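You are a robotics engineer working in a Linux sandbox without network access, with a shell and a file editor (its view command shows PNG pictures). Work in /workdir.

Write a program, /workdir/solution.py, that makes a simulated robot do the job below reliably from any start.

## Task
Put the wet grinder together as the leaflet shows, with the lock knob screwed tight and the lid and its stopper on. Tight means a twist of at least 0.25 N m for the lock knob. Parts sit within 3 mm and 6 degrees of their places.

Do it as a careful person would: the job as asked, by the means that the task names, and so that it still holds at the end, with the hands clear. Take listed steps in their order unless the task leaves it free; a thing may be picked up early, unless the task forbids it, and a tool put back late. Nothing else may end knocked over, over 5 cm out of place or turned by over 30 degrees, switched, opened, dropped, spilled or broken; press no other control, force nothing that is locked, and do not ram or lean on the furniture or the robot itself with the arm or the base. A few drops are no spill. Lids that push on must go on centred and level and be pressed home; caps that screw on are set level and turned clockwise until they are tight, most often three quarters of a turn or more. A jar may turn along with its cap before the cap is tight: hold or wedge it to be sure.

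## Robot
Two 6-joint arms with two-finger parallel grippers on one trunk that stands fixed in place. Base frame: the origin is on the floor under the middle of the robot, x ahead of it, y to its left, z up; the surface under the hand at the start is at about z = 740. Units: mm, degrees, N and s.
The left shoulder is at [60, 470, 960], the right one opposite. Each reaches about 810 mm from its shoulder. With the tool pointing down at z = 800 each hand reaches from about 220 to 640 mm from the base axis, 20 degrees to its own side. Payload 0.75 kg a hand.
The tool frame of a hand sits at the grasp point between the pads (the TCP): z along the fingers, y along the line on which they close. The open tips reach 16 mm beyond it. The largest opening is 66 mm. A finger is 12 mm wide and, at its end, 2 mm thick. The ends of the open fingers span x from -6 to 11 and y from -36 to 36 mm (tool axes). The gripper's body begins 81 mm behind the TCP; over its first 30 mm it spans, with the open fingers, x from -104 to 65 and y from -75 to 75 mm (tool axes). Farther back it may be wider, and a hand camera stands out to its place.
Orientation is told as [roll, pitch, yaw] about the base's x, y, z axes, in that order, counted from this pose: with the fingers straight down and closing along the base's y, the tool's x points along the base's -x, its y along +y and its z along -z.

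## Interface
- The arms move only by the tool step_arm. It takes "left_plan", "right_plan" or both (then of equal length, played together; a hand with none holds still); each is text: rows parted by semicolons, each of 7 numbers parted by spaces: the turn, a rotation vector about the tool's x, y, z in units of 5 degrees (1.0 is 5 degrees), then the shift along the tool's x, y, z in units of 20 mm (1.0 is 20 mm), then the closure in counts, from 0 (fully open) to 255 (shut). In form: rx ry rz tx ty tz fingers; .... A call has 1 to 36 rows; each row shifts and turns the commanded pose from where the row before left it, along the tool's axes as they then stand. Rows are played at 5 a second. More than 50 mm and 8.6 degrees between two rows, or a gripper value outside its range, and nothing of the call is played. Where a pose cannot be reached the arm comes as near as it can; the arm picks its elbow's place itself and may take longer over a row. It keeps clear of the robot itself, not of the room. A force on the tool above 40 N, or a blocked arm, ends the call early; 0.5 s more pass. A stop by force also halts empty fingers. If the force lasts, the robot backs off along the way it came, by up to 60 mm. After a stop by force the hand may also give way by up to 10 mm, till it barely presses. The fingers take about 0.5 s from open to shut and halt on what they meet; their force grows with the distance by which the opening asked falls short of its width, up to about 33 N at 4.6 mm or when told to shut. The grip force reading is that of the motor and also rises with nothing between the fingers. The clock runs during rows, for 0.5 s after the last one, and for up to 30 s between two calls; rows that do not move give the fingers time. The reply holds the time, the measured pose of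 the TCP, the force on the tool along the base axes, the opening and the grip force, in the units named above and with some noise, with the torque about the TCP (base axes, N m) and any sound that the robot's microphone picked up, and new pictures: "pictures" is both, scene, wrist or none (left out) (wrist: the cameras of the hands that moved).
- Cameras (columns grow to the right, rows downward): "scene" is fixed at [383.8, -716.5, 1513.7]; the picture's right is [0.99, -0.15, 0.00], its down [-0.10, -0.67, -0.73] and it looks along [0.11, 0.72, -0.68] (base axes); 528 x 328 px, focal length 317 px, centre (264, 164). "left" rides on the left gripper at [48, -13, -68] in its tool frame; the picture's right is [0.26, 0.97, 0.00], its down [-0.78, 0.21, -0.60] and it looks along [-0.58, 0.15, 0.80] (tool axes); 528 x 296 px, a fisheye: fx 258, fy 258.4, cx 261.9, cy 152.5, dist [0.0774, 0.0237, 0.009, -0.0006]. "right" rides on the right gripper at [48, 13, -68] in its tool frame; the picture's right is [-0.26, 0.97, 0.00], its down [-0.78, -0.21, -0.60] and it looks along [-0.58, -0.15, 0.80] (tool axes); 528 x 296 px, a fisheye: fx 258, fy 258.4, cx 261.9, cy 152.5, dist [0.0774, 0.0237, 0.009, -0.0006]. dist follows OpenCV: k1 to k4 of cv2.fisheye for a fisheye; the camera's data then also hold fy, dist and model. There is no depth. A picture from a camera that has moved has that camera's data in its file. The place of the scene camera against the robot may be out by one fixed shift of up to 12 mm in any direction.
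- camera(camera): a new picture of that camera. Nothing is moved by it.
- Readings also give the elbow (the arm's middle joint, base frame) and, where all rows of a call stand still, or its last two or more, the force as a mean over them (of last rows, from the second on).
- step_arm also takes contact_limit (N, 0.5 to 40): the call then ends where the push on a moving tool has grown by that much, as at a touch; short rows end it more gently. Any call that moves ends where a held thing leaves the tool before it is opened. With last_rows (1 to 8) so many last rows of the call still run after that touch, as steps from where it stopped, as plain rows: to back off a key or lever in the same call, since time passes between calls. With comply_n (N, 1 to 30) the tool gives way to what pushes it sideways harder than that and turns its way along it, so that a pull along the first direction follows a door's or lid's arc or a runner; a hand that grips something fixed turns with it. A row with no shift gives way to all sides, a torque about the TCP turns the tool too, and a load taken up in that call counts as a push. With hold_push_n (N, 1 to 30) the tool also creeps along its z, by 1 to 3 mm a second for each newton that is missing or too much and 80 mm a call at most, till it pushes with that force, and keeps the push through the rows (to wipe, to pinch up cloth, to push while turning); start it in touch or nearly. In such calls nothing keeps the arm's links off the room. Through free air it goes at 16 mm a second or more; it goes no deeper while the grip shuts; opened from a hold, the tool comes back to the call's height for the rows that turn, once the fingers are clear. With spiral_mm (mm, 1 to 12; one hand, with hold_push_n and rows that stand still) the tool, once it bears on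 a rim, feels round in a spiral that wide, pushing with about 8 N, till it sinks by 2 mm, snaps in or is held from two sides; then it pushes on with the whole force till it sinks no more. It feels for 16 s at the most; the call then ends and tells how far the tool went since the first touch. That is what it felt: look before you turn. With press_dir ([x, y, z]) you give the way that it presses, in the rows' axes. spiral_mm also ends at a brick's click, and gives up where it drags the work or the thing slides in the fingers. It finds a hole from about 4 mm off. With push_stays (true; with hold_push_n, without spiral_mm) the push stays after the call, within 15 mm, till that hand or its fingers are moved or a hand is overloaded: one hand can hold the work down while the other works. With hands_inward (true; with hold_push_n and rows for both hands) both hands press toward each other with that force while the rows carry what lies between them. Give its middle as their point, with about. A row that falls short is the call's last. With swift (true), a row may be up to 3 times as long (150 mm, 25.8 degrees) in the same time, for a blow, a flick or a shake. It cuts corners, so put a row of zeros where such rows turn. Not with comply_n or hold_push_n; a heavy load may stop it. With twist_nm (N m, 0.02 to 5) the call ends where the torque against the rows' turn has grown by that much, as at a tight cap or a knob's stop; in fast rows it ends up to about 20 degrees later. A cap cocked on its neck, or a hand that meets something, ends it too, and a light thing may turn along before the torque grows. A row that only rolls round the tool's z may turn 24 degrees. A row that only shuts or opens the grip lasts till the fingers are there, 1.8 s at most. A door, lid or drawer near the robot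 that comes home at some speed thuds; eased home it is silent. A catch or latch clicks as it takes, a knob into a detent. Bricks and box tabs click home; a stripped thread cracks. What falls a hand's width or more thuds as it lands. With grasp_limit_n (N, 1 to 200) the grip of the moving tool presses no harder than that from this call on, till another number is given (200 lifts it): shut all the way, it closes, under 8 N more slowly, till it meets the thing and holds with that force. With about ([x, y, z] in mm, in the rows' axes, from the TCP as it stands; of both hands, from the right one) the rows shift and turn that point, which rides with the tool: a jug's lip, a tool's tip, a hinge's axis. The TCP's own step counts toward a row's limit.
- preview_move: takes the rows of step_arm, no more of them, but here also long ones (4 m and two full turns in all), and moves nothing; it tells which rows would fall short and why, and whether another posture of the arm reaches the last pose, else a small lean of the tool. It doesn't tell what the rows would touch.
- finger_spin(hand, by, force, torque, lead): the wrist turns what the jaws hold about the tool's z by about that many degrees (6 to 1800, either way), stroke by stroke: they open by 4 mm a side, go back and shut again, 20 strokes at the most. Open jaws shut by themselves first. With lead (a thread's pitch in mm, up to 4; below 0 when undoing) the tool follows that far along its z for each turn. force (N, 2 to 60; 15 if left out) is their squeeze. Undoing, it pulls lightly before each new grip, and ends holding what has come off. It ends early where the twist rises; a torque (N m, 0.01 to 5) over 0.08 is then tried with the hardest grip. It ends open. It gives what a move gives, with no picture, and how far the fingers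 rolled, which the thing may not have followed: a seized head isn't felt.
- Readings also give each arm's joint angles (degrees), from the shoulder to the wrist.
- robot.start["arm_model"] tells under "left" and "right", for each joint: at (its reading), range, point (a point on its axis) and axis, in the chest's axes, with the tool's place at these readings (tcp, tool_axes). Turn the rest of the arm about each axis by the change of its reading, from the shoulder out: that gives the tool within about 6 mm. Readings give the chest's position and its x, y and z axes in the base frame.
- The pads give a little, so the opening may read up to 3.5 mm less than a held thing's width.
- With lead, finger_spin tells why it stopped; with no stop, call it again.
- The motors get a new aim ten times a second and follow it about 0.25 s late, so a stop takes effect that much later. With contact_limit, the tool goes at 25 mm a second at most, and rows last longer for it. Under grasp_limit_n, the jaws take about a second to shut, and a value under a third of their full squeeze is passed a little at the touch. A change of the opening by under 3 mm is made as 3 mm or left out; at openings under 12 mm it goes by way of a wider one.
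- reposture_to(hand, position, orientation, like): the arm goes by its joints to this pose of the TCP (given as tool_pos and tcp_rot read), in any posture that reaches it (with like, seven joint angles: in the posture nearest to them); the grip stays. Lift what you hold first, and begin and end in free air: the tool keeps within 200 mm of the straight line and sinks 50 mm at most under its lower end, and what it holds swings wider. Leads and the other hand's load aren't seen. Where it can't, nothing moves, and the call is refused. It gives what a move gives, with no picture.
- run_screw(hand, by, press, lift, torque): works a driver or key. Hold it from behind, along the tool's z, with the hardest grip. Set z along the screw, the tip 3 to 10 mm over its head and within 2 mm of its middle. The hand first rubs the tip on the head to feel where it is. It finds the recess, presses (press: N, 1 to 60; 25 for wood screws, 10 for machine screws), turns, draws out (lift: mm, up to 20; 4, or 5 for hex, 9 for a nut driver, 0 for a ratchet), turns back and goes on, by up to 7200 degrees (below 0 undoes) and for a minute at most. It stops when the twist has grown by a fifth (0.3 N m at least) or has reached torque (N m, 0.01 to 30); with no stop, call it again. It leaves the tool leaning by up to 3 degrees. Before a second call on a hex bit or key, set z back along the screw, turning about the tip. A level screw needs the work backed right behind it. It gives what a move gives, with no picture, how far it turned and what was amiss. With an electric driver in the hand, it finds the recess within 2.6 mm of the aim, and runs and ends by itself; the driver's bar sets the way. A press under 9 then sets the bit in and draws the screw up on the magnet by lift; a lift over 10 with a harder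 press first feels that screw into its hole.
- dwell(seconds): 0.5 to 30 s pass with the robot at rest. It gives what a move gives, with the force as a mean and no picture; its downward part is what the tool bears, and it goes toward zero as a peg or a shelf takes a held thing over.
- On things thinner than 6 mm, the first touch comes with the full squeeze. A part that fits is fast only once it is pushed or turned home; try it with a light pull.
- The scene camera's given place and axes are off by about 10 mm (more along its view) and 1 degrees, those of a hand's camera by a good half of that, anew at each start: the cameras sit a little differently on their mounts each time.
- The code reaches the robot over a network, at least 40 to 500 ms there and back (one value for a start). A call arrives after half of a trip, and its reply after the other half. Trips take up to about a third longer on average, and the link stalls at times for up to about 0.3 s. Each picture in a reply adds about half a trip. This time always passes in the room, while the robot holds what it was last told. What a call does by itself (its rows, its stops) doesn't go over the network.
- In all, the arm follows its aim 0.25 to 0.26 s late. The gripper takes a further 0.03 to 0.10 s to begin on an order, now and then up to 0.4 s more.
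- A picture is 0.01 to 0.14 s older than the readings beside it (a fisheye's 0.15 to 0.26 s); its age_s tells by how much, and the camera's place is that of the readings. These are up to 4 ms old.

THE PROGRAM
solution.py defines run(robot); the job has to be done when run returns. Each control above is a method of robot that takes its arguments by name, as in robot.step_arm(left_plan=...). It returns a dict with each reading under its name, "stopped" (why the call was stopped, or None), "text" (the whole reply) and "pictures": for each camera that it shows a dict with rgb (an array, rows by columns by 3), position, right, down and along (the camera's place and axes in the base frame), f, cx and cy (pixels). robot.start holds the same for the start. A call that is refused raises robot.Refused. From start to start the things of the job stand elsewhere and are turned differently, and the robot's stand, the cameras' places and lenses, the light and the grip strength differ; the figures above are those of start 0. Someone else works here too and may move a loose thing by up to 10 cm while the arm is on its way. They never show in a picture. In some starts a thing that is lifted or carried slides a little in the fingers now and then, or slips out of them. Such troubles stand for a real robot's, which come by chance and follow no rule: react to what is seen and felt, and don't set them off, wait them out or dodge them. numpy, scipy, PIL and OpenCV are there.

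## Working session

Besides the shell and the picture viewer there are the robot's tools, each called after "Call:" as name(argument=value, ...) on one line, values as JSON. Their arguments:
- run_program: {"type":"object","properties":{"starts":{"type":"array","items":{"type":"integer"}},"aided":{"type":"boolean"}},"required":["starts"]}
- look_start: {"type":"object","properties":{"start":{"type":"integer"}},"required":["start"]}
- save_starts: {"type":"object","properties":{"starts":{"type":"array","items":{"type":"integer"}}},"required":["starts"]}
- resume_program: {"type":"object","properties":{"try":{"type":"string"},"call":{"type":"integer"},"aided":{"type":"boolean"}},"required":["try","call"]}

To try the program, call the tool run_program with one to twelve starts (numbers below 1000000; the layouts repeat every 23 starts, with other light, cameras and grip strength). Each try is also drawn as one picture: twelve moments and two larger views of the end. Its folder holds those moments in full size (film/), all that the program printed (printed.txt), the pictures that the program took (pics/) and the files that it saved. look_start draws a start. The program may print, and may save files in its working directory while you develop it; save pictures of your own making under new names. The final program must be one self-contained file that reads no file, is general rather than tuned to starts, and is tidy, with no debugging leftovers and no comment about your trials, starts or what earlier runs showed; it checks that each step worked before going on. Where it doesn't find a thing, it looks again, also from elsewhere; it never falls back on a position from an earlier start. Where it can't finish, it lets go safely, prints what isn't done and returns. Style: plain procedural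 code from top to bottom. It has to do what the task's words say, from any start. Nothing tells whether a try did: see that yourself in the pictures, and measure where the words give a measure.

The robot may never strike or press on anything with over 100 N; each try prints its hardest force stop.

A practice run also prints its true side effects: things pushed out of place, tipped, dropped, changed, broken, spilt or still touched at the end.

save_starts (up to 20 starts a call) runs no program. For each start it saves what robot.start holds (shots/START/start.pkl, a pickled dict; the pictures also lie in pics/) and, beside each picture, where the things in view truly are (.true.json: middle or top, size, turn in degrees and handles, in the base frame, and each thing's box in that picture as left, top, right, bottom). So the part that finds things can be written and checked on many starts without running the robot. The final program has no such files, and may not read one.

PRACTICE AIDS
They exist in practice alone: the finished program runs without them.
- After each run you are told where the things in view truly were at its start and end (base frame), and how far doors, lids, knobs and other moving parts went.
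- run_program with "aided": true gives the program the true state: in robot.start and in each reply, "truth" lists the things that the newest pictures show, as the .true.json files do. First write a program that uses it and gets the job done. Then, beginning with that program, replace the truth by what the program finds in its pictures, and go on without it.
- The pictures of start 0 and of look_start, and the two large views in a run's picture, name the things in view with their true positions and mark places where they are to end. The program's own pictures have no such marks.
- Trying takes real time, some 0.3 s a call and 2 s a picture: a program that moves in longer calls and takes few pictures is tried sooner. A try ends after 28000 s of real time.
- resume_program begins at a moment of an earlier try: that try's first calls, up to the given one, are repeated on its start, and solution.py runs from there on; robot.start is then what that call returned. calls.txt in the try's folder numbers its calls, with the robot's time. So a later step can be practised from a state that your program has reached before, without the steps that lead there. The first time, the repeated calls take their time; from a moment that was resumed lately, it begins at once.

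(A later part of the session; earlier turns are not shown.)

Call:
run_program(starts=[92,93,95,96,97,98,108,113])

```text
start 92: the program ran to its end; ended at 1499 s after 1090 calls; force stops 0; side effects: none; picture: runs/035_start92/film.png
truly, at the start (base frame, mm): grinder base middle [500.0, 86.0, 875.0], turned -76.0 degrees; grinder drum middle [390.0, 422.0, 795.0], turned 86.0 degrees; roller holder middle [680.0, -166.0, 771.0], turned 92.0 degrees; stone roller middle [419.0, -137.0, 782.0], turned -90.0 degrees; batter wiper middle [390.0, -368.0, 785.0], turned -90.0 degrees; stone roller middle [419.0, -242.0, 782.0], turned -90.0 degrees; batter wiper middle [450.0, -368.0, 785.0], turned -90.0 degrees; pressure plate middle [576.0, -198.0, 756.0], turned 180.0 degrees; buffer ring middle [736.0, -302.0, 746.0], turned -155.0 degrees; grinder lid middle [645.0, 496.0, 792.0], turned 73.0 degrees; lid stopper middle [508.0, -305.0, 763.0], turned 90.0 degrees; lock knob middle [643.0, -360.0, 752.0], turned 77.0 degrees; draining board middle [490.0, -260.0, 751.0], turned -90.0 degrees
truly, at the end (base frame, mm): grinder base middle [438.0, 142.0, 875.0], turned -87.0 degrees; grinder drum middle [440.0, 143.0, 925.0], turned 25.0 degrees; roller holder middle [440.0, 141.0, 938.0], turned -87.0 degrees; stone roller middle [436.0, 192.0, 928.0], turned 93.0 degrees; batter wiper middle [383.0, 139.0, 931.0], turned -177.0 degrees; stone roller middle [442.0, 90.0, 928.0], turned -87.0 degrees; batter wiper middle [497.0, 145.0, 931.0], turned 4.0 degrees; pressure plate middle [439.0, 142.0, 977.0], turned -66.0 degrees; grinder lid middle [441.0, 142.0, 1010.0], turned 7.0 degrees; lid stopper middle [440.0, 142.0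, 1059.0], turned 63.0 degrees; lock knob middle [440.0, 142.0, 1009.0], turned 95.0 degrees; draining board middle [510.0, 414.0, 744.0], turned -94.0 degrees; draining board middle [490.0, -260.0, 751.0], turned -90.0 degrees; lunch carrier leaflet middle [-40.0, 691.0, 1113.0], turned 0.0 degrees
-0.  -0. ]
   [956] fit lid in misplacement by r: 0.56 d [-3.2 -1.2 -1.8 -0.  -0.  -0. ]
   [956] fit drum in misplacement by r: 0.65 d [-1.4  0.2 -0.4 -0.  -0.  -0. ]
   [956] fit lid in misplacement by l: 0.76 d [-0.1  0.1  0.1 -0.   0.   0. ]
   [956] fit drum in misplacement by l: 0.00 d [0. 0. 0. 0. 0. 0.]
   [956] misplacement [-1.67 -1.34 -1.23]
== lid lined up: call 956 t 1343 cpu 79 wall 2321
   [969] descend short 0.0 push -0.1
   [985] descend short 1.2 push 3.6
   [989] descend short 5.7 push 5.6
   [1000] fit lid in check_seat by l: 0.81 d [ 1.4  0.  -3.  -0.   0.1  0.1]
== lid on: call 1000 t 1382 cpu 80 wall 2437
   [1006] fit stopper in confirm by r: 0.66 d [ 0.5  0.1 -0.1 -0.   0.   0. ]
   [1008] fit stopper in confirm by r: 0.64 d [-0.1  0.  -0.3  0.   0.1  0. ]
   [1015] close_on right stopper opening 16.2
   [1017] fit stopper in fitted by r: 0.62 d [-0.2 -0.3  0.1 -0.2 -0.5 -0.1]
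== stopper fetch 1017: call 1017 t 1405 cpu 81 wall 2466
   [1020] fit stopper in fitted by r: 0.56 d [ 0.  -0.   0.  -0.2 -0.2  0. ]
== stopper fetch 1031: call 1031 t 1421 cpu 81 wall 2492
   [1037] fit stopper in confirm by l: 0.57 d [ 0.5  0.5 -0.   0.   0.1  0. ]
   [1039] fit stopper in confirm by l: 0.46 d [ 0.3 -0.4 -0.1  0.   0.1  0. ]
   [1045] close_on left stopper opening 16.2
   [1047] fit stopper in fitted by l: 0.32 d [ 0.4  0.1 -1.  -0.5 -1.7  0.2]
== stopper held: call 1047 t 1444 cpu 82 wall 2523
   [1060] fit stopper in fitted by l: 0.54 d [ 0.  -0.  -0.1  0.4 -0.3 -0.1]
   [1060] fit stopper in fitted by rrl: 0.34 d [-0.2  0.1  1.3 -0.5 -0.2  0.2]
   [1060] fit stopper in fitted by rrl: 0.35 d [-0.   0.1  1.5 -0.6  1.4  0.2]
   [1060] fit stopper in misplacement by r: 0.28 d [-1.8  0.  -0.9  0.   0.   0. ]
   [1060] fit lid in misplacement by r: 0.36 d [-0.  -1.3 -0.4 -0.   0.   0. ]
   [1060] fit stopper in misplacement by r: 0.34 d [ 0.5  0.  -0.2  0.  -0.  -0. ]
   [1060] fit lid in misplacement by r: 0.43 d [-0.3 -1.   0.  -0.   0.  -0. ]
   [1060] fit stopper in misplacement by l: 0.51 d [-0.5  0.5  1.5 -0.   0.   0. ]
   [1060] fit lid in misplacement by l: 0.69 d [ 1.6 -0.2  1.5  0.   0.   0. ]
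   [1060] misplacement [-1.74  0.28 -0.36]
== stopper lined up: call 1060 t 1466 cpu 84 wall 2562
   [1061] descend short 0.0 push 1.0
   [1070] descend short 0.0 push 0.1
   [1075] descend short 4.1 push 5.2
   [1086] fit stopper in check_seat by l: 0.61 d [ 0.7  0.1 -3.6  0.1  0.6  0. ]
== stopper on: call 1086 t 1491 cpu 84 wall 2637
DONE

start 93: the program ran to its end; ended at 1942 s after 1176 calls; force stops 0; side effects: none; picture: runs/035_start93/film.png
truly, at the start (base frame, mm): grinder base middle [518.0, 92.0, 875.0], turned 93.0 degrees; grinder drum middle [392.0, 411.0, 795.0], turned 83.0 degrees; roller holder middle [648.0, -122.0, 776.0], turned 15.0 degrees; stone roller middle [419.0, -137.0, 782.0], turned -90.0 degrees; batter wiper middle [390.0, -368.0, 785.0], turned -90.0 degrees; stone roller middle [419.0, -242.0, 782.0], turned -90.0 degrees; batter wiper middle [450.0, -368.0, 785.0], turned -90.0 degrees; pressure plate middle [650.0, -247.0, 752.0], turned -51.0 degrees; buffer ring middle [753.0, -295.0, 746.0], turned 17.0 degrees; grinder lid middle [632.0, 380.0, 792.0], turned 83.0 degrees; lid stopper middle [529.0, -329.0, 763.0], turned -163.0 degrees; lock knob middle [574.0, -400.0, 760.0], turned 34.0 degrees; draining board middle [490.0, -260.0, 751.0], turned -90.0 degrees
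truly, at the end (base frame, mm): grinder base middle [440.0, 133.0, 875.0], turned 88.0 degrees; grinder drum middle [438.0, 134.0, 925.0], turned 111.0 degrees; roller holder middle [438.0, 133.0, 938.0], turned 88.0 degrees; stone roller middle [439.0, 184.0, 928.0], turned 90.0 degrees; batter wiper middle [497.0, 130.0, 931.0], turned -2.0 degrees; stone roller middle [436.0, 81.0, 928.0], turned -92.0 degrees; batter wiper middle [381.0, 134.0, 931.0], turned 178.0 degrees; pressure plate middle [437.0, 133.0, 977.0], turned -4.0 degrees; buffer ring middle [438.0, 133.0, 991.0], turned -158.0 degrees; grinder lid middle [439.0, 134.0, 1010.0], turned 52.0 degrees; lid stopper middle [438.0, 134.0, 1059.0], turned 166.0 degrees; lock knob middle [438.0, 133.0, 1009.0], turned 169.0 degrees; draining board middle [511.0, 396.0, 744.0], turned -97.0 degrees; draining board middle [490.0, -260.0, 751.0], turned -90.0 degrees; lunch carrier leaflet middle [-40.0, 691.0, 1113.0], turned 0.0 degrees
.  -0.  -0.  -0. ]
   [1002] fit lid in misplacement by l: 0.67 d [-0.1  0.1  0.2 -0.   0.   0. ]
   [1002] fit drum in misplacement by l: 0.00 d [0. 0. 0. 0. 0. 0.]
   [1002] misplacement [-1.09 -0.69  0.  ]
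== lid lined up: call 1002 t 1701 cpu 82 wall 3069
   [1013] descend short 0.0 push 0.5
   [1028] descend short 4.1 push 4.8
   [1036] descend short 3.2 push 3.8
   [1048] descend short 4.3 push 7.4
   [1063] descend short 2.7 push 2.6
   [1071] descend short 0.0 push -3.8
   [1072] descend short 5.3 push 5.9
   [1083] fit lid in check_seat by l: 0.78 d [ 0.6 -0.  -4.5 -0.2 -0.2  0.1]
== lid on: call 1083 t 1794 cpu 83 wall 3439
   [1089] fit stopper in confirm by r: 0.60 d [-0.2  0.1 -0.2  0.   0.1  0. ]
   [1091] fit stopper in confirm by r: 0.58 d [ 0.1  0.1 -0.1  0.   0.1  0. ]
   [1097] close_on right stopper opening 16.4
   [1099] fit stopper in fitted by r: 0.59 d [ 0.2 -0.1  0.1  0.3  0.4  0. ]
== stopper fetch 1099: call 1099 t 1822 cpu 84 wall 3484
   [1102] fit stopper in fitted by r: 0.46 d [ 0.  -0.1  0.2 -0.  -0.5  0. ]
== stopper fetch 1113: call 1113 t 1841 cpu 85 wall 3519
   [1119] fit stopper in confirm by l: 0.48 d [ 0.2 -0.9 -0.6  0.   0.1 -0. ]
   [1121] fit stopper in confirm by l: 0.41 d [ 0.6 -0.1 -0.6  0.   0.  -0. ]
   [1129] close_on left stopper opening 16.4
   [1131] fit stopper in fitted by l: 0.38 d [ 0.3  0.3 -0.5 -0.2 -1.3  0.1]
== stopper held: call 1131 t 1871 cpu 85 wall 3559
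   [1145] fit stopper in fitted by l: 0.52 d [ 0.  -0.1  0.2  0.3  0.  -0.1]
   [1145] fit stopper in fitted by rrl: 0.35 d [ 0.1 -0.  -0.2 -0.1  0.3  0. ]
   [1145] fit stopper in fitted by rrl: 0.36 d [ 0.1 -0.1  0.1  0.   1.2 -0.1]
   [1145] fit stopper in misplacement by r: 0.24 d [ 0.5  0.1 -1.2  0.   0.   0. ]
   [1145] fit lid in misplacement by r: 0.31 d [ 0.7 -0.3 -0.2 -0.   0.   0. ]
   [1145] fit stopper in misplacement by r: 0.31 d [ 0.   1.   0.3  0.  -0.  -0. ]
   [1145] fit lid in misplacement by r: 0.37 d [-0.3  0.6  0.9 -0.   0.   0. ]
   [1145] fit stopper in misplacement by l: 0.50 d [ 0.  0. -0. -0. -0.  0.]
   [1145] fit lid in misplacement by l: 0.67 d [ 0.5  0.3  0.   0.   0.  -0. ]
   [1145] misplacement [-0.22 -0.29 -0.7 ]
== stopper lined up: call 1145 t 1898 cpu 87 wall 3621
   [1146] descend short 0.0 push 2.2
   [1156] descend short 0.0 push 2.0
   [1161] descend short 3.8 push 5.5
   [1172] fit stopper in check_seat by l: 0.59 d [ 0.2  0.6 -5.   0.   0.6  0. ]
== stopper on: call 1172 t 1932 cpu 87 wall 3756
DONE

start 95: the program ran to its end; ended at 1397 s after 791 calls; force stops 0; side effects: none; picture: runs/035_start95/film.png
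truly, at the start (base frame, mm): grinder base middle [503.0, 125.0, 875.0], turned -90.0 degrees; grinder drum middle [383.0, 507.0, 795.0], turned 9.0 degrees; roller holder middle [690.0, -132.0, 771.0], turned -97.0 degrees; stone roller middle [419.0, -137.0, 782.0], turned -90.0 degrees; batter wiper middle [390.0, -368.0, 785.0], turned -90.0 degrees; stone roller middle [419.0, -242.0, 782.0], turned -90.0 degrees; batter wiper middle [450.0, -368.0, 785.0], turned -90.0 degrees; pressure plate middle [682.0, -236.0, 748.0], turned -90.0 degrees; buffer ring middle [544.0, -117.0, 754.0], turned -95.0 degrees; grinder lid middle [644.0, 400.0, 792.0], turned 85.0 degrees; lid stopper middle [506.0, -242.0, 763.0], turned 42.0 degrees; lock knob middle [528.0, -404.0, 760.0], turned 87.0 degrees; draining board middle [490.0, -260.0, 751.0], turned -90.0 degrees
truly, at the end (base frame, mm): grinder base middle [454.0, 155.0, 875.0], turned -91.0 degrees; grinder drum middle [456.0, 156.0, 926.0], turned -30.0 degrees; roller holder middle [456.0, 154.0, 938.0], turned 89.0 degrees; stone roller middle [456.0, 206.0, 927.0], turned 90.0 degrees; batter wiper middle [398.0, 155.0, 931.0], turned 179.0 degrees; stone roller middle [454.0, 104.0, 927.0], turned -92.0 degrees; batter wiper middle [515.0, 153.0, 931.0], turned 0.0 degrees; pressure plate middle [456.0, 156.0, 977.0], turned -60.0 degrees; buffer ring middle [307.0, 50.0, 746.0], turned -31.0 degrees; grinder lid middle [644.0, 400.0, 792.0], turned 85.0 degrees; lid stopper middle [506.0, -242.0, 763.0], turned 42.0 degrees; lock knob middle [528.0, -404.0, 760.0], turned 87.0 degrees; draining board middle [523.0, 410.0, 744.0], turned -95.0 degrees; draining board middle [490.0, -260.0, 751.0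], turned -90.0 degrees; lunch carrier leaflet middle [-40.0, 691.0, 1113.0], turned 0.0 degrees
isplacement by r: 0.42 d [-0.6 -0.2  1.   0.   0.  -0. ]
   [648] fit post in misplacement by r: 0.69 d [-0.7  0.3  1.1 -0.  -0.  -0. ]
   [648] fit plate in misplacement by r: 0.66 d [ 0.2  0.   0.2 -0.   0.   0. ]
   [648] fit post in misplacement by r: 0.59 d [0.3 0.7 1.3 0.  0.  0. ]
   [648] fit plate in misplacement by l: 0.52 d [ 0.  -0.  -0.1  0.  -0.  -0. ]
   [648] fit post in misplacement by l: 0.00 d [0. 0. 0. 0. 0. 0.]
   [648] misplacement [ 0.11 -0.59 -0.55]
== plate lined up: call 648 t 1105 cpu 65 wall 1735
   [649] descend short 0.0 push 0.7
   [657] descend short 0.0 push -0.3
   [667] descend short 0.0 push -1.1
   [672] fit plate in check_seat by l: 0.58 d [-0.6  0.6 -4.3 -0.  -0.3  0. ]
== plate on: call 672 t 1134 cpu 65 wall 1781
   [678] fit ring in confirm by r: 0.75 d [ 0.4  0.6  0.   0.  -0.  -0. ]
   [680] fit ring in confirm by r: 0.70 d [ 0.1  0.1  0.1  0.  -0.   0. ]
   [690] close_on right ring opening 23.0
   [692] fit ring in fitted by r: 0.77 d [-0.4 -0.1 -0.2  0.1  0.1 -0. ]
== ring fetch 692: call 692 t 1167 cpu 67 wall 1819
   [695] fit ring in fitted by r: 0.76 d [-0.1  0.   0.1 -0.2 -0.2  0. ]
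== ring fetch 705: call 705 t 1186 cpu 67 wall 1842
   [711] fit ring in confirm by l: 0.00 d [ 0. -0.  0.  0. -0.  0.]
Trouble: the ring is not where it was.
== trouble 711: call 711 t 1200 cpu 67 wall 1857
   [727] fit board in find_again by rrr: 0.37 d [ 1.  -1.5  0.6  0.5 -0.1  0.2]
   [727] search ring [309.   50.6 740.8  -0.    0. ] 0.68
Trouble: no way to fetch the ring.
== trouble 727: call 727 t 1235 cpu 71 wall 1897
   [743] fit board in find_again by lll: 0.11 d [ 4.9 -5.1  0.2  0.2  0.1 -0.2]
   [743] search ring [309.1  50.4 739.6   0.    0. ] 0.66
Trouble: no way to fetch the ring.
== trouble 743: call 743 t 1274 cpu 75 wall 1947
   [757] fit board in find_again by lll: 0.14 d [ 0.1 -0.6  0.   0.  -0.  -0.2]
   [757] search ring [309.2  50.6 739.8   0.    0. ] 0.66
Trouble: no way to fetch the ring.
== trouble 757: call 757 t 1310 cpu 79 wall 1995
   [771] fit board in find_again by lll: 0.13 d [0.2 0.8 0.  0.  0.  0. ]
   [771] search ring [309.5  50.5 739.7   0.    0. ] 0.64
Trouble: no way to fetch the ring.
== trouble 771: call 771 t 1345 cpu 83 wall 2041
   [785] fit board in find_again by lll: 0.12 d [-0.4 -0.2  0.   0.  -0.   0.1]
   [785] search ring [309.2  50.5 739.6   0.    0. ] 0.65
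Trouble: no way to fetch the ring.
Not done: ring, knob, lid, stopper.
== trouble 785: call 785 t 1381 cpu 87 wall 2085

start 96: the program ran to its end; ended at 2907 s after 1772 calls; force stops 0; side effects: none; picture: runs/035_start96/film.png
truly, at the start (base frame, mm): grinder base middle [532.0, 123.0, 875.0], turned -87.0 degrees; grinder drum middle [366.0, 504.0, 795.0], turned -35.0 degrees; roller holder middle [703.0, -151.0, 771.0], turned -119.0 degrees; stone roller middle [419.0, -137.0, 782.0], turned -90.0 degrees; batter wiper middle [390.0, -368.0, 785.0], turned -90.0 degrees; stone roller middle [419.0, -242.0, 782.0], turned -90.0 degrees; batter wiper middle [450.0, -368.0, 785.0], turned -90.0 degrees; pressure plate middle [613.0, -254.0, 756.0], turned 23.0 degrees; buffer ring middle [578.0, -89.0, 751.0], turned 1.0 degrees; grinder lid middle [646.0, 487.0, 792.0], turned -87.0 degrees; lid stopper middle [508.0, -305.0, 763.0], turned 90.0 degrees; lock knob middle [665.0, -402.0, 752.0], turned 58.0 degrees; draining board middle [490.0, -260.0, 751.0], turned -90.0 degrees; draining board middle [512.0, 408.0, 744.0], turned -90.0 degrees
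truly, at the end (base frame, mm): 
66 -0.65 -1.03]
== holder lined up: call 1314 t 2459 cpu 932 wall 4299
   [1329] descend short 0.0 push -0.5
   [1342] descend short 0.0 push 0.0
   [1342] descend short 0.0 push 0.0
   [1356] descend short 7.6 push 4.5
   [1368] descend short 7.5 push 4.5
   [1379] descend short 7.1 push 6.6
   [1388] descend short 6.9 push 4.5
   [1404] descend short 7.1 push 4.1
   [1415] descend short 7.3 push 4.5
   [1427] descend short 7.3 push 8.9
   [1444] descend short 7.0 push 5.9
   [1459] descend short 7.2 push 6.2
   [1472] descend short 6.1 push 4.9
   [1486] descend short 6.3 push 5.6
   [1496] descend short 6.5 push 7.5
   [1509] descend short 7.5 push 4.0
   [1525] descend short 8.1 push 9.9
Trouble: the holder does not go into its place.
== trouble 1525: call 1525 t 2650 cpu 933 wall 4902
   [1548] fit holder in fitted by l: 0.18 d [-0.6 -0.3  0.7  0.4 -1.8 -0.2]
   [1548] fit holder in fitted by rrl: 0.30 d [-0.2  0.5 -0.  -0.5 -0.1  0.2]
   [1548] fit holder in fitted by rrl: 0.31 d [-0.8  0.2  0.7 -0.1 -1.8  0. ]
   [1548] fit holder in misplacement by r: 0.30 d [ 0.1 -0.8 -0.6  0.  -0.   0. ]
   [1548] fit post in misplacement by r: 0.41 d [-0.6  0.4  0.5 -0.   0.   0. ]
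   [1548] fit holder in misplacement by r: 0.41 d [-0.4 -0.2 -0.2 -0.  -0.  -0. ]
   [1548] fit post in misplacement by r: 0.41 d [-0.3  1.   1.1 -0.  -0.  -0. ]
   [1548] fit holder in misplacement by l: 0.17 d [ 0.4 -0.1  0.1  0.  -0.   0. ]
   [1548] fit post in misplacement by l: 0.00 d [0. 0. 0. 0. 0. 0.]
   [1548] misplacement [ 0.57 -0.7  -1.26]
== holder lined up: call 1548 t 2685 cpu 936 wall 4994
   [1561] descend short 0.0 push -0.7
   [1573] descend short 0.0 push 0.0
   [1573] descend short 0.0 push 0.0
   [1587] descend short 6.8 push 4.2
   [1600] descend short 6.8 push 4.7
   [1611] descend short 6.5 push 7.5
   [1626] descend short 6.3 push 5.6
   [1634] descend short 6.5 push 3.8
   [1644] descend short 6.2 push 5.2
   [1658] descend short 6.6 push 3.9
   [1671] descend short 6.6 push 3.9
   [1686] descend short 6.5 push 3.6
   [1700] descend short 5.7 push 5.5
   [1713] descend short 6.0 push 5.1
   [1724] descend short 6.2 push 6.5
   [1736] descend short 7.3 push 5.6
   [1747] descend short 9.1 push 4.2
Trouble: the holder does not go into its place.
Not done: holder, roller 1, roller 2, wiper 1, wiper 2, plate, ring, knob, lid, stopper.
== trouble 1747: call 1747 t 2865 cpu 938 wall 5563
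   [1761] fit holder in fitted by l: 0.17 d [-0.8 -0.6  0.7  0.8 -2.3 -0.1]

start 97: the program ran to its end; ended at 1618 s after 1191 calls; force stops 0; side effects: none; picture: runs/035_start97/film.png
truly, at the start (base frame, mm): grinder base middle [526.0, 119.0, 875.0], turned -83.0 degrees; grinder drum middle [386.0, 413.0, 795.0], turned 6.0 degrees; roller holder middle [667.0, -171.0, 771.0], turned -39.0 degrees; stone roller middle [419.0, -87.0, 782.0], turned -90.0 degrees; batter wiper middle [390.0, -318.0, 785.0], turned -90.0 degrees; stone roller middle [419.0, -192.0, 782.0], turned -90.0 degrees; batter wiper middle [450.0, -318.0, 785.0], turned -90.0 degrees; pressure plate middle [570.0, -138.0, 756.0], turned 179.0 degrees; buffer ring middle [663.0, -260.0, 746.0], turned -104.0 degrees; grinder lid middle [681.0, 541.0, 790.0], turned -138.0 degrees; lid stopper middle [509.0, -268.0, 763.0], turned -18.0 degrees; lock knob middle [515.0, -351.0, 760.0], turned 125.0 degrees; draining board middle [490.0, -210.0, 751.0], turned -90.0 degrees
truly, at the end (base frame, mm): grinder base middle [462.0, 168.0, 875.0], turned -84.0 degrees; grinder drum middle [465.0, 167.0, 925.0], turned -23.0 degrees; roller holder middle [464.0, 167.0, 938.0], turned -85.0 degrees; stone roller middle [458.0, 219.0, 928.0], turned 97.0 degrees; batter wiper middle [407.0, 161.0, 931.0], turned -174.0 degrees; stone roller middle [470.0, 116.0, 928.0], turned -80.0 degrees; batter wiper middle [522.0, 172.0, 931.0], turned 6.0 degrees; pressure plate middle [463.0, 168.0, 977.0], turned -149.0 degrees; buffer ring middle [464.0, 169.0, 991.0], turned -9.0 degrees; grinder lid middle [465.0, 166.0, 1010.0], turned 179.0 degrees; lid stopper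 middle [465.0, 166.0, 1059.0], turned -23.0 degrees; lock knob middle [464.0, 168.0, 1009.0], turned -105.0 degrees; draining board middle [508.0, 447.0, 744.0], turned -87.0 degrees; draining board middle [490.0, -210.0, 751.0], turned -90.0 degrees
.   0. ]
   [1058] fit lid in misplacement by r: 0.54 d [-1.9 -1.7 -1.5  0.  -0.  -0. ]
   [1058] fit drum in misplacement by r: 0.60 d [ 0.7 -1.8 -1.2  0.  -0.  -0. ]
   [1058] fit lid in misplacement by l: 0.70 d [ 0.  0.  0. -0. -0. -0.]
   [1058] fit drum in misplacement by l: 0.00 d [0. 0. 0. 0. 0. 0.]
   [1058] misplacement [-1.48  0.57 -1.02]
== lid lined up: call 1058 t 1466 cpu 87 wall 2627
   [1070] descend short 0.0 push 0.4
   [1086] descend short 0.0 push 1.4
   [1091] descend short 5.2 push 6.6
   [1102] fit lid in check_seat by l: 0.79 d [ 1.9 -1.  -3.4 -0.1  0.1  0. ]
== lid on: call 1102 t 1505 cpu 87 wall 2735
   [1108] fit stopper in confirm by r: 0.62 d [ 0.2  0.4 -0.3 -0.   0.1  0. ]
   [1110] fit stopper in confirm by r: 0.60 d [ 0.3 -0.1 -0.1  0.   0.1  0. ]
   [1116] close_on right stopper opening 16.5
   [1118] fit stopper in fitted by r: 0.57 d [-0.5 -0.1  0.3  0.3 -0.1  0. ]
== stopper fetch 1118: call 1118 t 1527 cpu 88 wall 2761
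   [1121] fit stopper in fitted by r: 0.51 d [ 0.   0.  -0.   0.1 -0.1  0.1]
== stopper fetch 1130: call 1130 t 1540 cpu 88 wall 2781
   [1136] fit stopper in confirm by l: 0.53 d [-0.4  0.1 -0.4  0.   0.1 -0. ]
   [1138] fit stopper in confirm by l: 0.46 d [ 0.7 -0.4 -0.4  0.1  0.1  0. ]
   [1146] close_on left stopper opening 16.5
   [1148] fit stopper in fitted by l: 0.40 d [-0.6  0.3 -0.9 -0.  -1.5  0. ]
== stopper held: call 1148 t 1564 cpu 89 wall 2808
   [1161] fit stopper in fitted by l: 0.56 d [-0.  -0.   0.3  0.1  0.  -0.1]
   [1161] fit stopper in fitted by rrl: 0.37 d [ 0.   0.1  0.7 -0.3  0.3  0.1]
   [1161] fit stopper in fitted by rrl: 0.37 d [ 0.   0.   1.1 -0.5  1.   0.1]
   [1161] fit stopper in misplacement by r: 0.28 d [-1.4  0.  -0.9  0.   0.   0. ]
   [1161] fit lid in misplacement by r: 0.32 d [ 0.1 -2.  -0.5 -0.   0.  -0. ]
   [1161] fit stopper in misplacement by r: 0.35 d [ 0.1  0.7 -0.1  0.   0.  -0. ]
   [1161] fit lid in misplacement by r: 0.35 d [ 0.7 -1.9  0.1 -0.   0.  -0. ]
   [1161] fit stopper in misplacement by l: 0.52 d [-0.2  0.1  0.6 -0.  -0.   0. ]
   [1161] fit lid in misplacement by l: 0.68 d [ 2.2 -1.2  0.8  0.   0.  -0. ]
   [1161] misplacement [-1.9   1.43 -0.33]
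== stopper lined up: call 1161 t 1586 cpu 91 wall 2839
   [1162] descend short 0.0 push 2.3
   [1170] descend short 0.0 push 0.8
   [1176] descend short 4.1 push 5.3
   [1187] fit stopper in check_seat by l: 0.59 d [ 1.6 -1.8 -3.4  0.1  0.8  0. ]
== stopper on: call 1187 t 1610 cpu 91 wall 2914
DONE

start 98: the program ran to its end; ended at 1831 s after 1092 calls; force stops 0; side effects: none; picture: runs/035_start98/film.png
truly, at the start (base frame, mm): grinder base middle [475.0, 92.0, 875.0], turned -89.0 degrees; grinder drum middle [325.0, 378.0, 795.0], turned 76.0 degrees; roller holder middle [657.0, -142.0, 771.0], turned -111.0 degrees; stone roller middle [301.0, -102.0, 774.0], turned 103.0 degrees; batter wiper middle [364.0, -386.0, 785.0], turned -78.0 degrees; stone roller middle [366.0, -257.0, 782.0], turned -78.0 degrees; batter wiper middle [423.0, -374.0, 785.0], turned -78.0 degrees; pressure plate middle [519.0, -223.0, 756.0], turned 102.0 degrees; buffer ring middle [490.0, -92.0, 754.0], turned 35.0 degrees; grinder lid middle [635.0, 464.0, 791.0], turned 117.0 degrees; lid stopper middle [467.0, -300.0, 763.0], turned 102.0 degrees; lock knob middle [560.0, -341.0, 760.0], turned 173.0 degrees; draining board middle [440.0, -260.0, 751.0], turned -78.0 degrees
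truly, at the end (base frame, mm): grinder base middle [426.0, 126.0, 875.0], turned -99.0 degrees; grinder drum middle [428.0, 126.0, 925.0], turned 105.0 degrees; roller holder middle [427.0, 125.0, 938.0], turned -99.0 degrees; stone roller middle [433.0, 177.0, 928.0], turned 83.0 degrees; batter wiper middle [370.0, 134.0, 931.0], turned 172.0 degrees; stone roller middle [419.0, 75.0, 928.0], turned -99.0 degrees; batter wiper middle [484.0, 117.0, 931.0], turned -8.0 degrees; pressure plate middle [428.0, 127.0, 977.0], turned -176.0 degrees; buffer ring middle [427.0, 127.0, 991.0], turned 139.0 degrees; grinder lid middle [427.0, 127.0, 1010.0], turned 60.0 degrees; lid stopper middle [427.0, 128.0, 1059.0], turned 145.0 degrees; lock knob middle [428.0, 126.0, 1009.0], turned 139.0 degrees; draining board middle [460.0, 393.0, 744.0], turned -90.0 degrees; draining board middle [440.0, -260.0, 751.0], turned -78.0 degrees
  0.   0. ]
   [958] fit lid in misplacement by r: 0.46 d [-0.7 -0.2  0.5 -0.   0.   0. ]
   [958] fit drum in misplacement by r: 0.59 d [ 0.1  0.2  0.2 -0.  -0.   0. ]
   [958] fit lid in misplacement by l: 0.57 d [-0.4  0.4  0.5 -0.   0.   0. ]
   [958] fit drum in misplacement by l: 0.00 d [0. 0. 0. 0. 0. 0.]
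   [958] misplacement [-0.7  -0.38  0.38]
== lid lined up: call 958 t 1634 cpu 90 wall 2891
   [970] descend short 0.0 push 0.2
   [985] descend short 0.0 push 7.2
   [989] descend short 6.2 push 5.1
   [1000] fit lid in check_seat by l: 0.80 d [ 0.9 -0.1 -3.9 -0.   0.1 -0.1]
== lid on: call 1000 t 1684 cpu 90 wall 3033
   [1006] fit stopper in confirm by r: 0.53 d [ 0.3  0.  -0.5  0.   0.1 -0. ]
   [1008] fit stopper in confirm by r: 0.53 d [-0.1 -0.2 -0.3 -0.   0.1  0. ]
   [1014] close_on right stopper opening 16.5
   [1016] fit stopper in fitted by r: 0.52 d [-0.6 -0.2  0.3  0.1 -0.5 -0. ]
== stopper fetch 1016: call 1016 t 1711 cpu 92 wall 3075
   [1019] fit stopper in fitted by r: 0.39 d [ 0.1  0.  -0.2  0.3  0.7  0. ]
== stopper fetch 1029: call 1029 t 1729 cpu 92 wall 3108
   [1035] fit stopper in confirm by l: 0.33 d [-1.   0.5 -0.6  0.1  0.1  0. ]
   [1037] fit stopper in confirm by l: 0.37 d [ 0.2  0.1 -0.6  0.1  0.1 -0. ]
   [1047] close_on left stopper opening 16.5
   [1049] fit stopper in fitted by l: 0.39 d [-0.4  0.1 -1.1 -0.4 -1.3  0.1]
== stopper held: call 1049 t 1761 cpu 92 wall 3156
   [1061] fit stopper in fitted by l: 0.37 d [ 0.5 -0.1  0.9  0.2  4.1 -0.1]
   [1061] fit stopper in fitted by rrl: 0.27 d [-0.1  0.  -0.3  0.  -1.3 -0. ]
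   [1061] fit stopper in fitted by rrl: 0.28 d [ 0.1 -0.  -0.2  0.1 -0.9  0. ]
   [1061] fit stopper in misplacement by r: 0.19 d [ 0.5  0.4 -0.8  0.  -0.  -0. ]
   [1061] fit lid in misplacement by r: 0.32 d [ 0.6 -0.9 -0.1 -0.   0.   0. ]
   [1061] fit stopper in misplacement by r: 0.32 d [ 1.5 -2.2 -0.1  0.  -0.  -0. ]
   [1061] fit lid in misplacement by r: 0.35 d [-0.6 -0.4  1.  -0.   0.  -0. ]
   [1061] fit stopper in misplacement by l: 0.36 d [ 0.2 -0.  -0.6 -0.  -0.  -0. ]
   [1061] fit lid in misplacement by l: 0.67 d [ 0.9 -0.2  0.6  0.   0.   0. ]
   [1061] misplacement [ 0.22 -1.12 -1.45]
== stopper lined up: call 1061 t 1787 cpu 95 wall 3212
   [1063] descend short 0.0 push 3.5
   [1072] descend short 0.0 push 1.4
   [1077] descend short 4.6 push 5.6
   [1088] fit stopper in check_seat by l: 0.50 d [-0.9  1.8 -3.7 -0.   0.5 -0. ]
== stopper on: call 1088 t 1821 cpu 95 wall 3327
DONE

start 108: the program ran to its end; ended at 1617 s after 1197 calls; force stops 0; side effects: none; picture: runs/035_start108/film.png
truly, at the start (base frame, mm): grinder base middle [497.0, 77.0, 875.0], turned -4.0 degrees; grinder drum middle [371.0, 434.0, 795.0], turned 3.0 degrees; roller holder middle [592.0, -134.0, 779.0], turned -56.0 degrees; stone roller middle [419.0, -137.0, 782.0], turned -90.0 degrees; batter wiper middle [390.0, -368.0, 785.0], turned -90.0 degrees; stone roller middle [419.0, -242.0, 782.0], turned -90.0 degrees; batter wiper middle [450.0, -368.0, 785.0], turned -90.0 degrees; pressure plate middle [648.0, -232.0, 753.0], turned -11.0 degrees; buffer ring middle [731.0, -365.0, 746.0], turned 110.0 degrees; grinder lid middle [632.0, 353.0, 792.0], turned 90.0 degrees; lid stopper middle [535.0, -257.0, 763.0], turned -169.0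 degrees; lock knob middle [573.0, -367.0, 760.0], turned -91.0 degrees; draining board middle [510.0, 354.0, 744.0], turned -90.0 degrees
truly, at the end (base frame, mm): grinder base middle [402.0, 97.0, 875.0], turned 2.0 degrees; grinder drum middle [403.0, 99.0, 925.0], turned 14.0 degrees; roller holder middle [402.0, 100.0, 938.0], turned 5.0 degrees; stone roller middle [453.0, 107.0, 928.0], turned 11.0 degrees; batter wiper middle [399.0, 157.0, 931.0], turned 94.0 degrees; stone roller middle [351.0, 93.0, 928.0], turned -169.0 degrees; batter wiper middle [405.0, 42.0, 931.0], turned -88.0 degrees; pressure plate middle [402.0, 99.0, 977.0], turned 109.0 degrees; buffer ring middle [402.0, 99.0, 991.0], turned -111.0 degrees; grinder lid middle [404.0, 99.0, 1010.0], turned 72.0 degrees; lid stopper middle [404.0, 98.0, 1059.0], turned -149.0 degrees; lock knob middle [402.0, 99.0, 1009.0], turned -77.0 degrees; draining board middle [510.0, 354.0, 744.0], turned -90.0 degrees; draining board middle [490.0, -260.0, 751.0], turned -90.0 degrees; lunch carrier leaflet middle [-40.0, 691.0, 1113.0], turned 0.0 degrees
ment by r: 0.51 d [-0.8  0.9 -0.6 -0.  -0.  -0. ]
   [1055] fit drum in misplacement by r: 0.55 d [ 0.2  1.5  0.1 -0.  -0.   0. ]
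   [1055] fit lid in misplacement by l: 0.68 d [-0.1  0.2  0.2 -0.   0.   0. ]
   [1055] fit drum in misplacement by l: 0.00 d [0. 0. 0. 0. 0. 0.]
   [1055] misplacement [-1.16 -0.56 -0.34]
== lid lined up: call 1055 t 1458 cpu 92 wall 2712
   [1065] descend short 0.0 push 1.5
   [1078] descend short 0.0 push 1.8
   [1081] descend short 5.9 push 5.6
   [1092] fit lid in check_seat by l: 0.82 d [ 0.2 -1.4 -3.9  0.1 -0.  -0. ]
== lid on: call 1092 t 1491 cpu 93 wall 2812
   [1098] fit stopper in confirm by r: 0.63 d [ 0.1  0.1 -0.1  0.   0.1  0. ]
   [1100] fit stopper in confirm by r: 0.61 d [0.  0.2 0.1 0.  0.  0. ]
   [1107] close_on right stopper opening 16.6
   [1109] fit stopper in fitted by r: 0.58 d [ 0.5 -0.3 -0.1  0.1  0.3  0. ]
== stopper fetch 1109: call 1109 t 1514 cpu 95 wall 2837
   [1112] fit stopper in fitted by r: 0.53 d [ 0.  -0.  -0.1 -0.2 -0.8  0. ]
== stopper fetch 1123: call 1123 t 1529 cpu 95 wall 2855
   [1129] fit stopper in confirm by l: 0.39 d [-0.9 -0.2 -0.4  0.   0.   0. ]
   [1131] fit stopper in confirm by l: 0.33 d [ 0.1 -0.6 -0.9  0.1  0.1 -0. ]
   [1146] close_on left stopper opening 16.6
   [1148] fit stopper in fitted by l: 0.25 d [-1.9  0.6  0.6 -0.2 -0.8  0.1]
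== stopper held: call 1148 t 1560 cpu 95 wall 2882
   [1163] fit stopper in fitted by l: 0.49 d [ 0.2 -0.   0.  -0.   0.8  0. ]
   [1163] fit stopper in fitted by rrl: 0.35 d [-0.   0.1  0.6 -0.4  0.5  0.2]
   [1163] fit stopper in fitted by rrl: 0.35 d [ 0.2  0.1  0.8 -0.6  1.6  0.3]
   [1163] fit stopper in misplacement by r: 0.32 d [ 0.5  0.1 -0.7  0.  -0.   0. ]
   [1163] fit lid in misplacement by r: 0.35 d [ 1.7 -0.1 -0.2  0.  -0.   0. ]
   [1163] fit stopper in misplacement by r: 0.26 d [-0.2  1.4  0.   0.  -0.  -0. ]
   [1163] fit lid in misplacement by r: 0.43 d [ 0.5 -0.  -0.  -0.   0.   0. ]
   [1163] fit stopper in misplacement by l: 0.49 d [-0.2  0.2  0.6 -0.   0.   0. ]
   [1163] fit lid in misplacement by l: 0.58 d [ 0.3 -1.3  0.6  0.   0.   0. ]
   [1163] misplacement [-0.89  1.4  -0.18]
== stopper lined up: call 1163 t 1582 cpu 97 wall 2917
   [1166] descend short 0.0 push 2.6
   [1169] descend short 1.7 push 3.6
   [1176] descend short 8.3 push 6.5
   [1180] descend short 6.5 push 12.3
   [1191] fit stopper in check_seat by l: 0.56 d [ 1.6 -1.4 -4.3  0.4  0.6  0. ]
== stopper on: call 1191 t 1609 cpu 98 wall 3044
DONE

start 113: the program ran to its end; ended at 1941 s after 1145 calls; force stops 0; side effects: none; picture: runs/035_start113/film.png
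truly, at the start (base frame, mm): grinder base middle [407.0, 53.0, 875.0], turned -91.0 degrees; grinder drum middle [365.0, 372.0, 795.0], turned -86.0 degrees; roller holder middle [600.0, -156.0, 771.0], turned -143.0 degrees; stone roller middle [319.0, -137.0, 782.0], turned -90.0 degrees; batter wiper middle [290.0, -368.0, 785.0], turned -90.0 degrees; stone roller middle [319.0, -242.0, 782.0], turned -90.0 degrees; batter wiper middle [350.0, -368.0, 785.0], turned -90.0 degrees; pressure plate middle [475.0, -190.0, 756.0], turned 180.0 degrees; buffer ring middle [569.0, -330.0, 746.0], turned -102.0 degrees; grinder lid middle [599.0, 352.0, 792.0], turned 3.0 degrees; lid stopper middle [405.0, -287.0, 763.0], turned 159.0 degrees; lock knob middle [433.0, -402.0, 760.0], turned 158.0 degrees; draining board middle [390.0, -260.0, 751.0], turned -90.0 degrees; draining board middle [430.0, 334.0, 744.0], turned -88.0 degrees
truly, at the end (base frame, mm): grinder base middle [374.0, 75.0, 875.0], turned -94.0 degrees; grinder drum middle [376.0, 74.0, 925.0], turned -90.0 degrees; roller holder middle [375.0, 74.0, 938.0], turned -94.0 degrees; stone roller middle [378.0, 126.0, 927.0], turned 86.0 degrees; batter wiper middle [433.0, 70.0, 931.0], turned -4.0 degrees; stone roller middle [371.0, 24.0, 927.0], turned -96.0 degrees; batter wiper middle [318.0, 77.0, 931.0], turned 177.0 degrees; pressure plate middle [375.0, 75.0, 977.0], turned 125.0 degrees; buffer ring middle [376.0, 75.0, 991.0], turned -92.0 degrees; grinder lid middle [377.0, 73.0, 1010.0], turned -30.0 degrees; lid stopper middle [377.0, 73.0, 1059.0], turned -180.0 degrees; lock knob middle [376.0, 75.0, 1009.0], turned 139.0 degrees; draining board middle [430.0, 334.0, 744.0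], turned -88.0 degrees; draining board middle [391.0, -261.0, 751.0], turned -90.0 degrees
]
   [1012] fit lid in misplacement by r: 0.58 d [-0.4  0.3 -0.  -0.  -0.  -0. ]
   [1012] fit drum in misplacement by r: 0.59 d [ 0.4 -0.8 -0.1  0.  -0.   0. ]
   [1012] fit lid in misplacement by l: 0.59 d [-0.3  0.4  0.5 -0.  -0.   0. ]
   [1012] fit drum in misplacement by l: 0.00 d [0. 0. 0. 0. 0. 0.]
   [1012] misplacement [-0.89  1.06  0.69]
== lid lined up: call 1012 t 1744 cpu 83 wall 3048
   [1023] descend short 0.0 push 1.6
   [1033] descend short 0.8 push 6.6
   [1036] descend short 6.4 push 5.7
   [1047] fit lid in check_seat by l: 0.77 d [-0.  -2.  -4.   0.3  0.  -0. ]
== lid on: call 1047 t 1787 cpu 83 wall 3197
   [1053] fit stopper in confirm by r: 0.64 d [ 1.  -0.4 -0.2 -0.   0.1 -0. ]
   [1055] fit stopper in confirm by r: 0.62 d [-0.1  0.1 -0.2 -0.   0.1  0. ]
   [1065] close_on right stopper opening 16.4
   [1067] fit stopper in fitted by r: 0.59 d [-2.6 -0.  -0.2 -0.  -0.3 -0. ]
== stopper fetch 1067: call 1067 t 1820 cpu 85 wall 3247
   [1070] fit stopper in fitted by r: 0.57 d [ 0.1  0.  -0.2 -0.1  0.2  0. ]
== stopper fetch 1081: call 1081 t 1839 cpu 85 wall 3274
   [1087] fit stopper in confirm by l: 0.54 d [-1.3 -1.6 -0.6  0.1  0.1 -0. ]
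   [1089] fit stopper in confirm by l: 0.41 d [ 0.1 -0.2 -0.2 -0.  -0.  -0. ]
   [1097] close_on left stopper opening 16.4
   [1099] fit stopper in fitted by l: 0.28 d [-0.5  0.3  0.4 -0.1 -0.1 -0.2]
== stopper held: call 1099 t 1869 cpu 85 wall 3314
   [1114] fit stopper in fitted by l: 0.31 d [-0.3 -0.1  0.3  0.1 -0.2 -0.1]
   [1114] fit stopper in fitted by rrl: 0.29 d [ 0.1  0.  -0.  -0.  -0.   0. ]
   [1114] fit stopper in fitted by rrl: 0.29 d [-0.1 -0.   0.2  0.  -0.  -0.1]
   [1114] fit stopper in misplacement by r: 0.31 d [ 0.3  1.1 -0.6 -0.  -0.  -0. ]
   [1114] fit lid in misplacement by r: 0.39 d [ 1.1 -1.6 -0.   0.  -0.   0. ]
   [1114] fit stopper in misplacement by r: 0.28 d [ 0.3  0.6 -0.4  0.  -0.  -0. ]
   [1114] fit lid in misplacement by r: 0.47 d [ 0.1 -1.4  0.3 -0.   0.   0. ]
   [1114] fit stopper in misplacement by l: 0.32 d [ 0.1 -0.1 -0.1 -0.  -0.   0. ]
   [1114] fit lid in misplacement by l: 0.67 d [ 0.2 -2.3  0.7  0.  -0.   0. ]
   [1114] misplacement [-0.3   1.9  -0.65]
== stopper lined up: call 1114 t 1897 cpu 88 wall 3368
   [1115] descend short 0.0 push 0.1
   [1126] descend short 0.0 push -3.7
   [1130] descend short 4.5 push 6.1
   [1141] fit stopper in check_seat by l: 0.57 d [ 1.  -2.5 -4.2  0.3  0.5  0. ]
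== stopper on: call 1141 t 1931 cpu 88 wall 3485
DONE
```

```bash
cd /workdir; grep -n "Trouble\|^==\|stopped\|sound\|search" runs/035_start96/printed.txt | cut -c1-170 | head -90
```

```text
1:== stock: call 28 t 59 cpu 29 wall 154
13:== base: call 78 t 172 cpu 31 wall 268
18:== drum held: call 95 t 199 cpu 31 wall 304
29:== drum lined up: call 107 t 223 cpu 33 wall 350
36:== drum on: call 181 t 293 cpu 34 wall 478
41:== holder fetch 201: call 201 t 323 cpu 36 wall 513
42:   [203] stopped: stopped in row 6 (right hand): the held thing left the tool; the commanded pose is now the measured one
43:Trouble: the holder slipped out of the right hand.
44:== trouble 203: call 203 t 327 cpu 36 wall 518
48:   [217] search holder [ 625.3 -117.8  779.8   88.5   90.4] 0.46
53:== holder fetch 233: call 233 t 396 cpu 49 wall 600
55:== holder fetch 246: call 246 t 417 cpu 49 wall 628
57:Trouble: the holder is not where it was.
58:== trouble 252: call 252 t 430 cpu 50 wall 642
61:   [268] search holder [287.2  47.1 739.8  74.6   0.3] 0.24
62:   [280] search holder [287.2  46.8 739.8 164.3   0.4] 0.23
63:   [345] search holder [286.9  46.9 740.4 164.1   0.6] 0.23
64:   [356] search holder [287.7  46.4 739.9 164.2   0.3] 0.23
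65:   [421] search holder [ 609.1 -256.6  753.1  124.2    8.8] 0.10
66:   [485] search holder [287.2  46.9 740.3 164.    0.2] 0.24
71:== holder held: call 499 t 1125 cpu 457 wall 1700
82:== holder lined up: call 514 t 1151 cpu 460 wall 1741
98:Trouble: the holder does not go into its place.
99:== trouble 673: call 673 t 1296 cpu 462 wall 2036
110:== holder lined up: call 690 t 1324 cpu 465 wall 2079
126:Trouble: the holder does not go into its place.
127:== trouble 827: call 827 t 1449 cpu 466 wall 2356
130:   [855] search holder [ 397.5 -202.9  765.7  -63.6   99.2] 0.42
132:Trouble: the holder is not where it was.
133:== trouble 861: call 861 t 1544 cpu 500 wall 2496
140:   [879] search holder [269.1 -34.6 740.  147.2   0. ] 0.19
141:   [889] search holder [287.2  48.3 740.1 164.4   0.2] 0.30
142:   [901] search holder [286.9  48.1 740.2 164.6   0.3] 0.24
143:   [965] search holder [ 600.7 -283.5  767.7  167.2   98.6] 0.11
144:   [1030] search holder [ 614.  -226.   771.3  -13.2   92.9] 0.11
145:   [1094] search holder [286.5  48.6 740.   74.4   0.6] 0.23
150:== holder held: call 1108 t 2241 cpu 925 wall 3691
161:== holder lined up: call 1122 t 2268 cpu 928 wall 3758
179:Trouble: the holder does not go into its place.
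180:== trouble 1292: call 1292 t 2424 cpu 929 wall 4218
191:== holder lined up: call 1314 t 2459 cpu 932 wall 4299
209:Trouble: the holder does not go into its place.
210:== trouble 1525: call 1525 t 2650 cpu 933 wall 4902
221:== holder lined up: call 1548 t 2685 cpu 936 wall 4994
239:Trouble: the holder does not go into its place.
241:== trouble 1747: call 1747 t 2865 cpu 938 wall 5563
```

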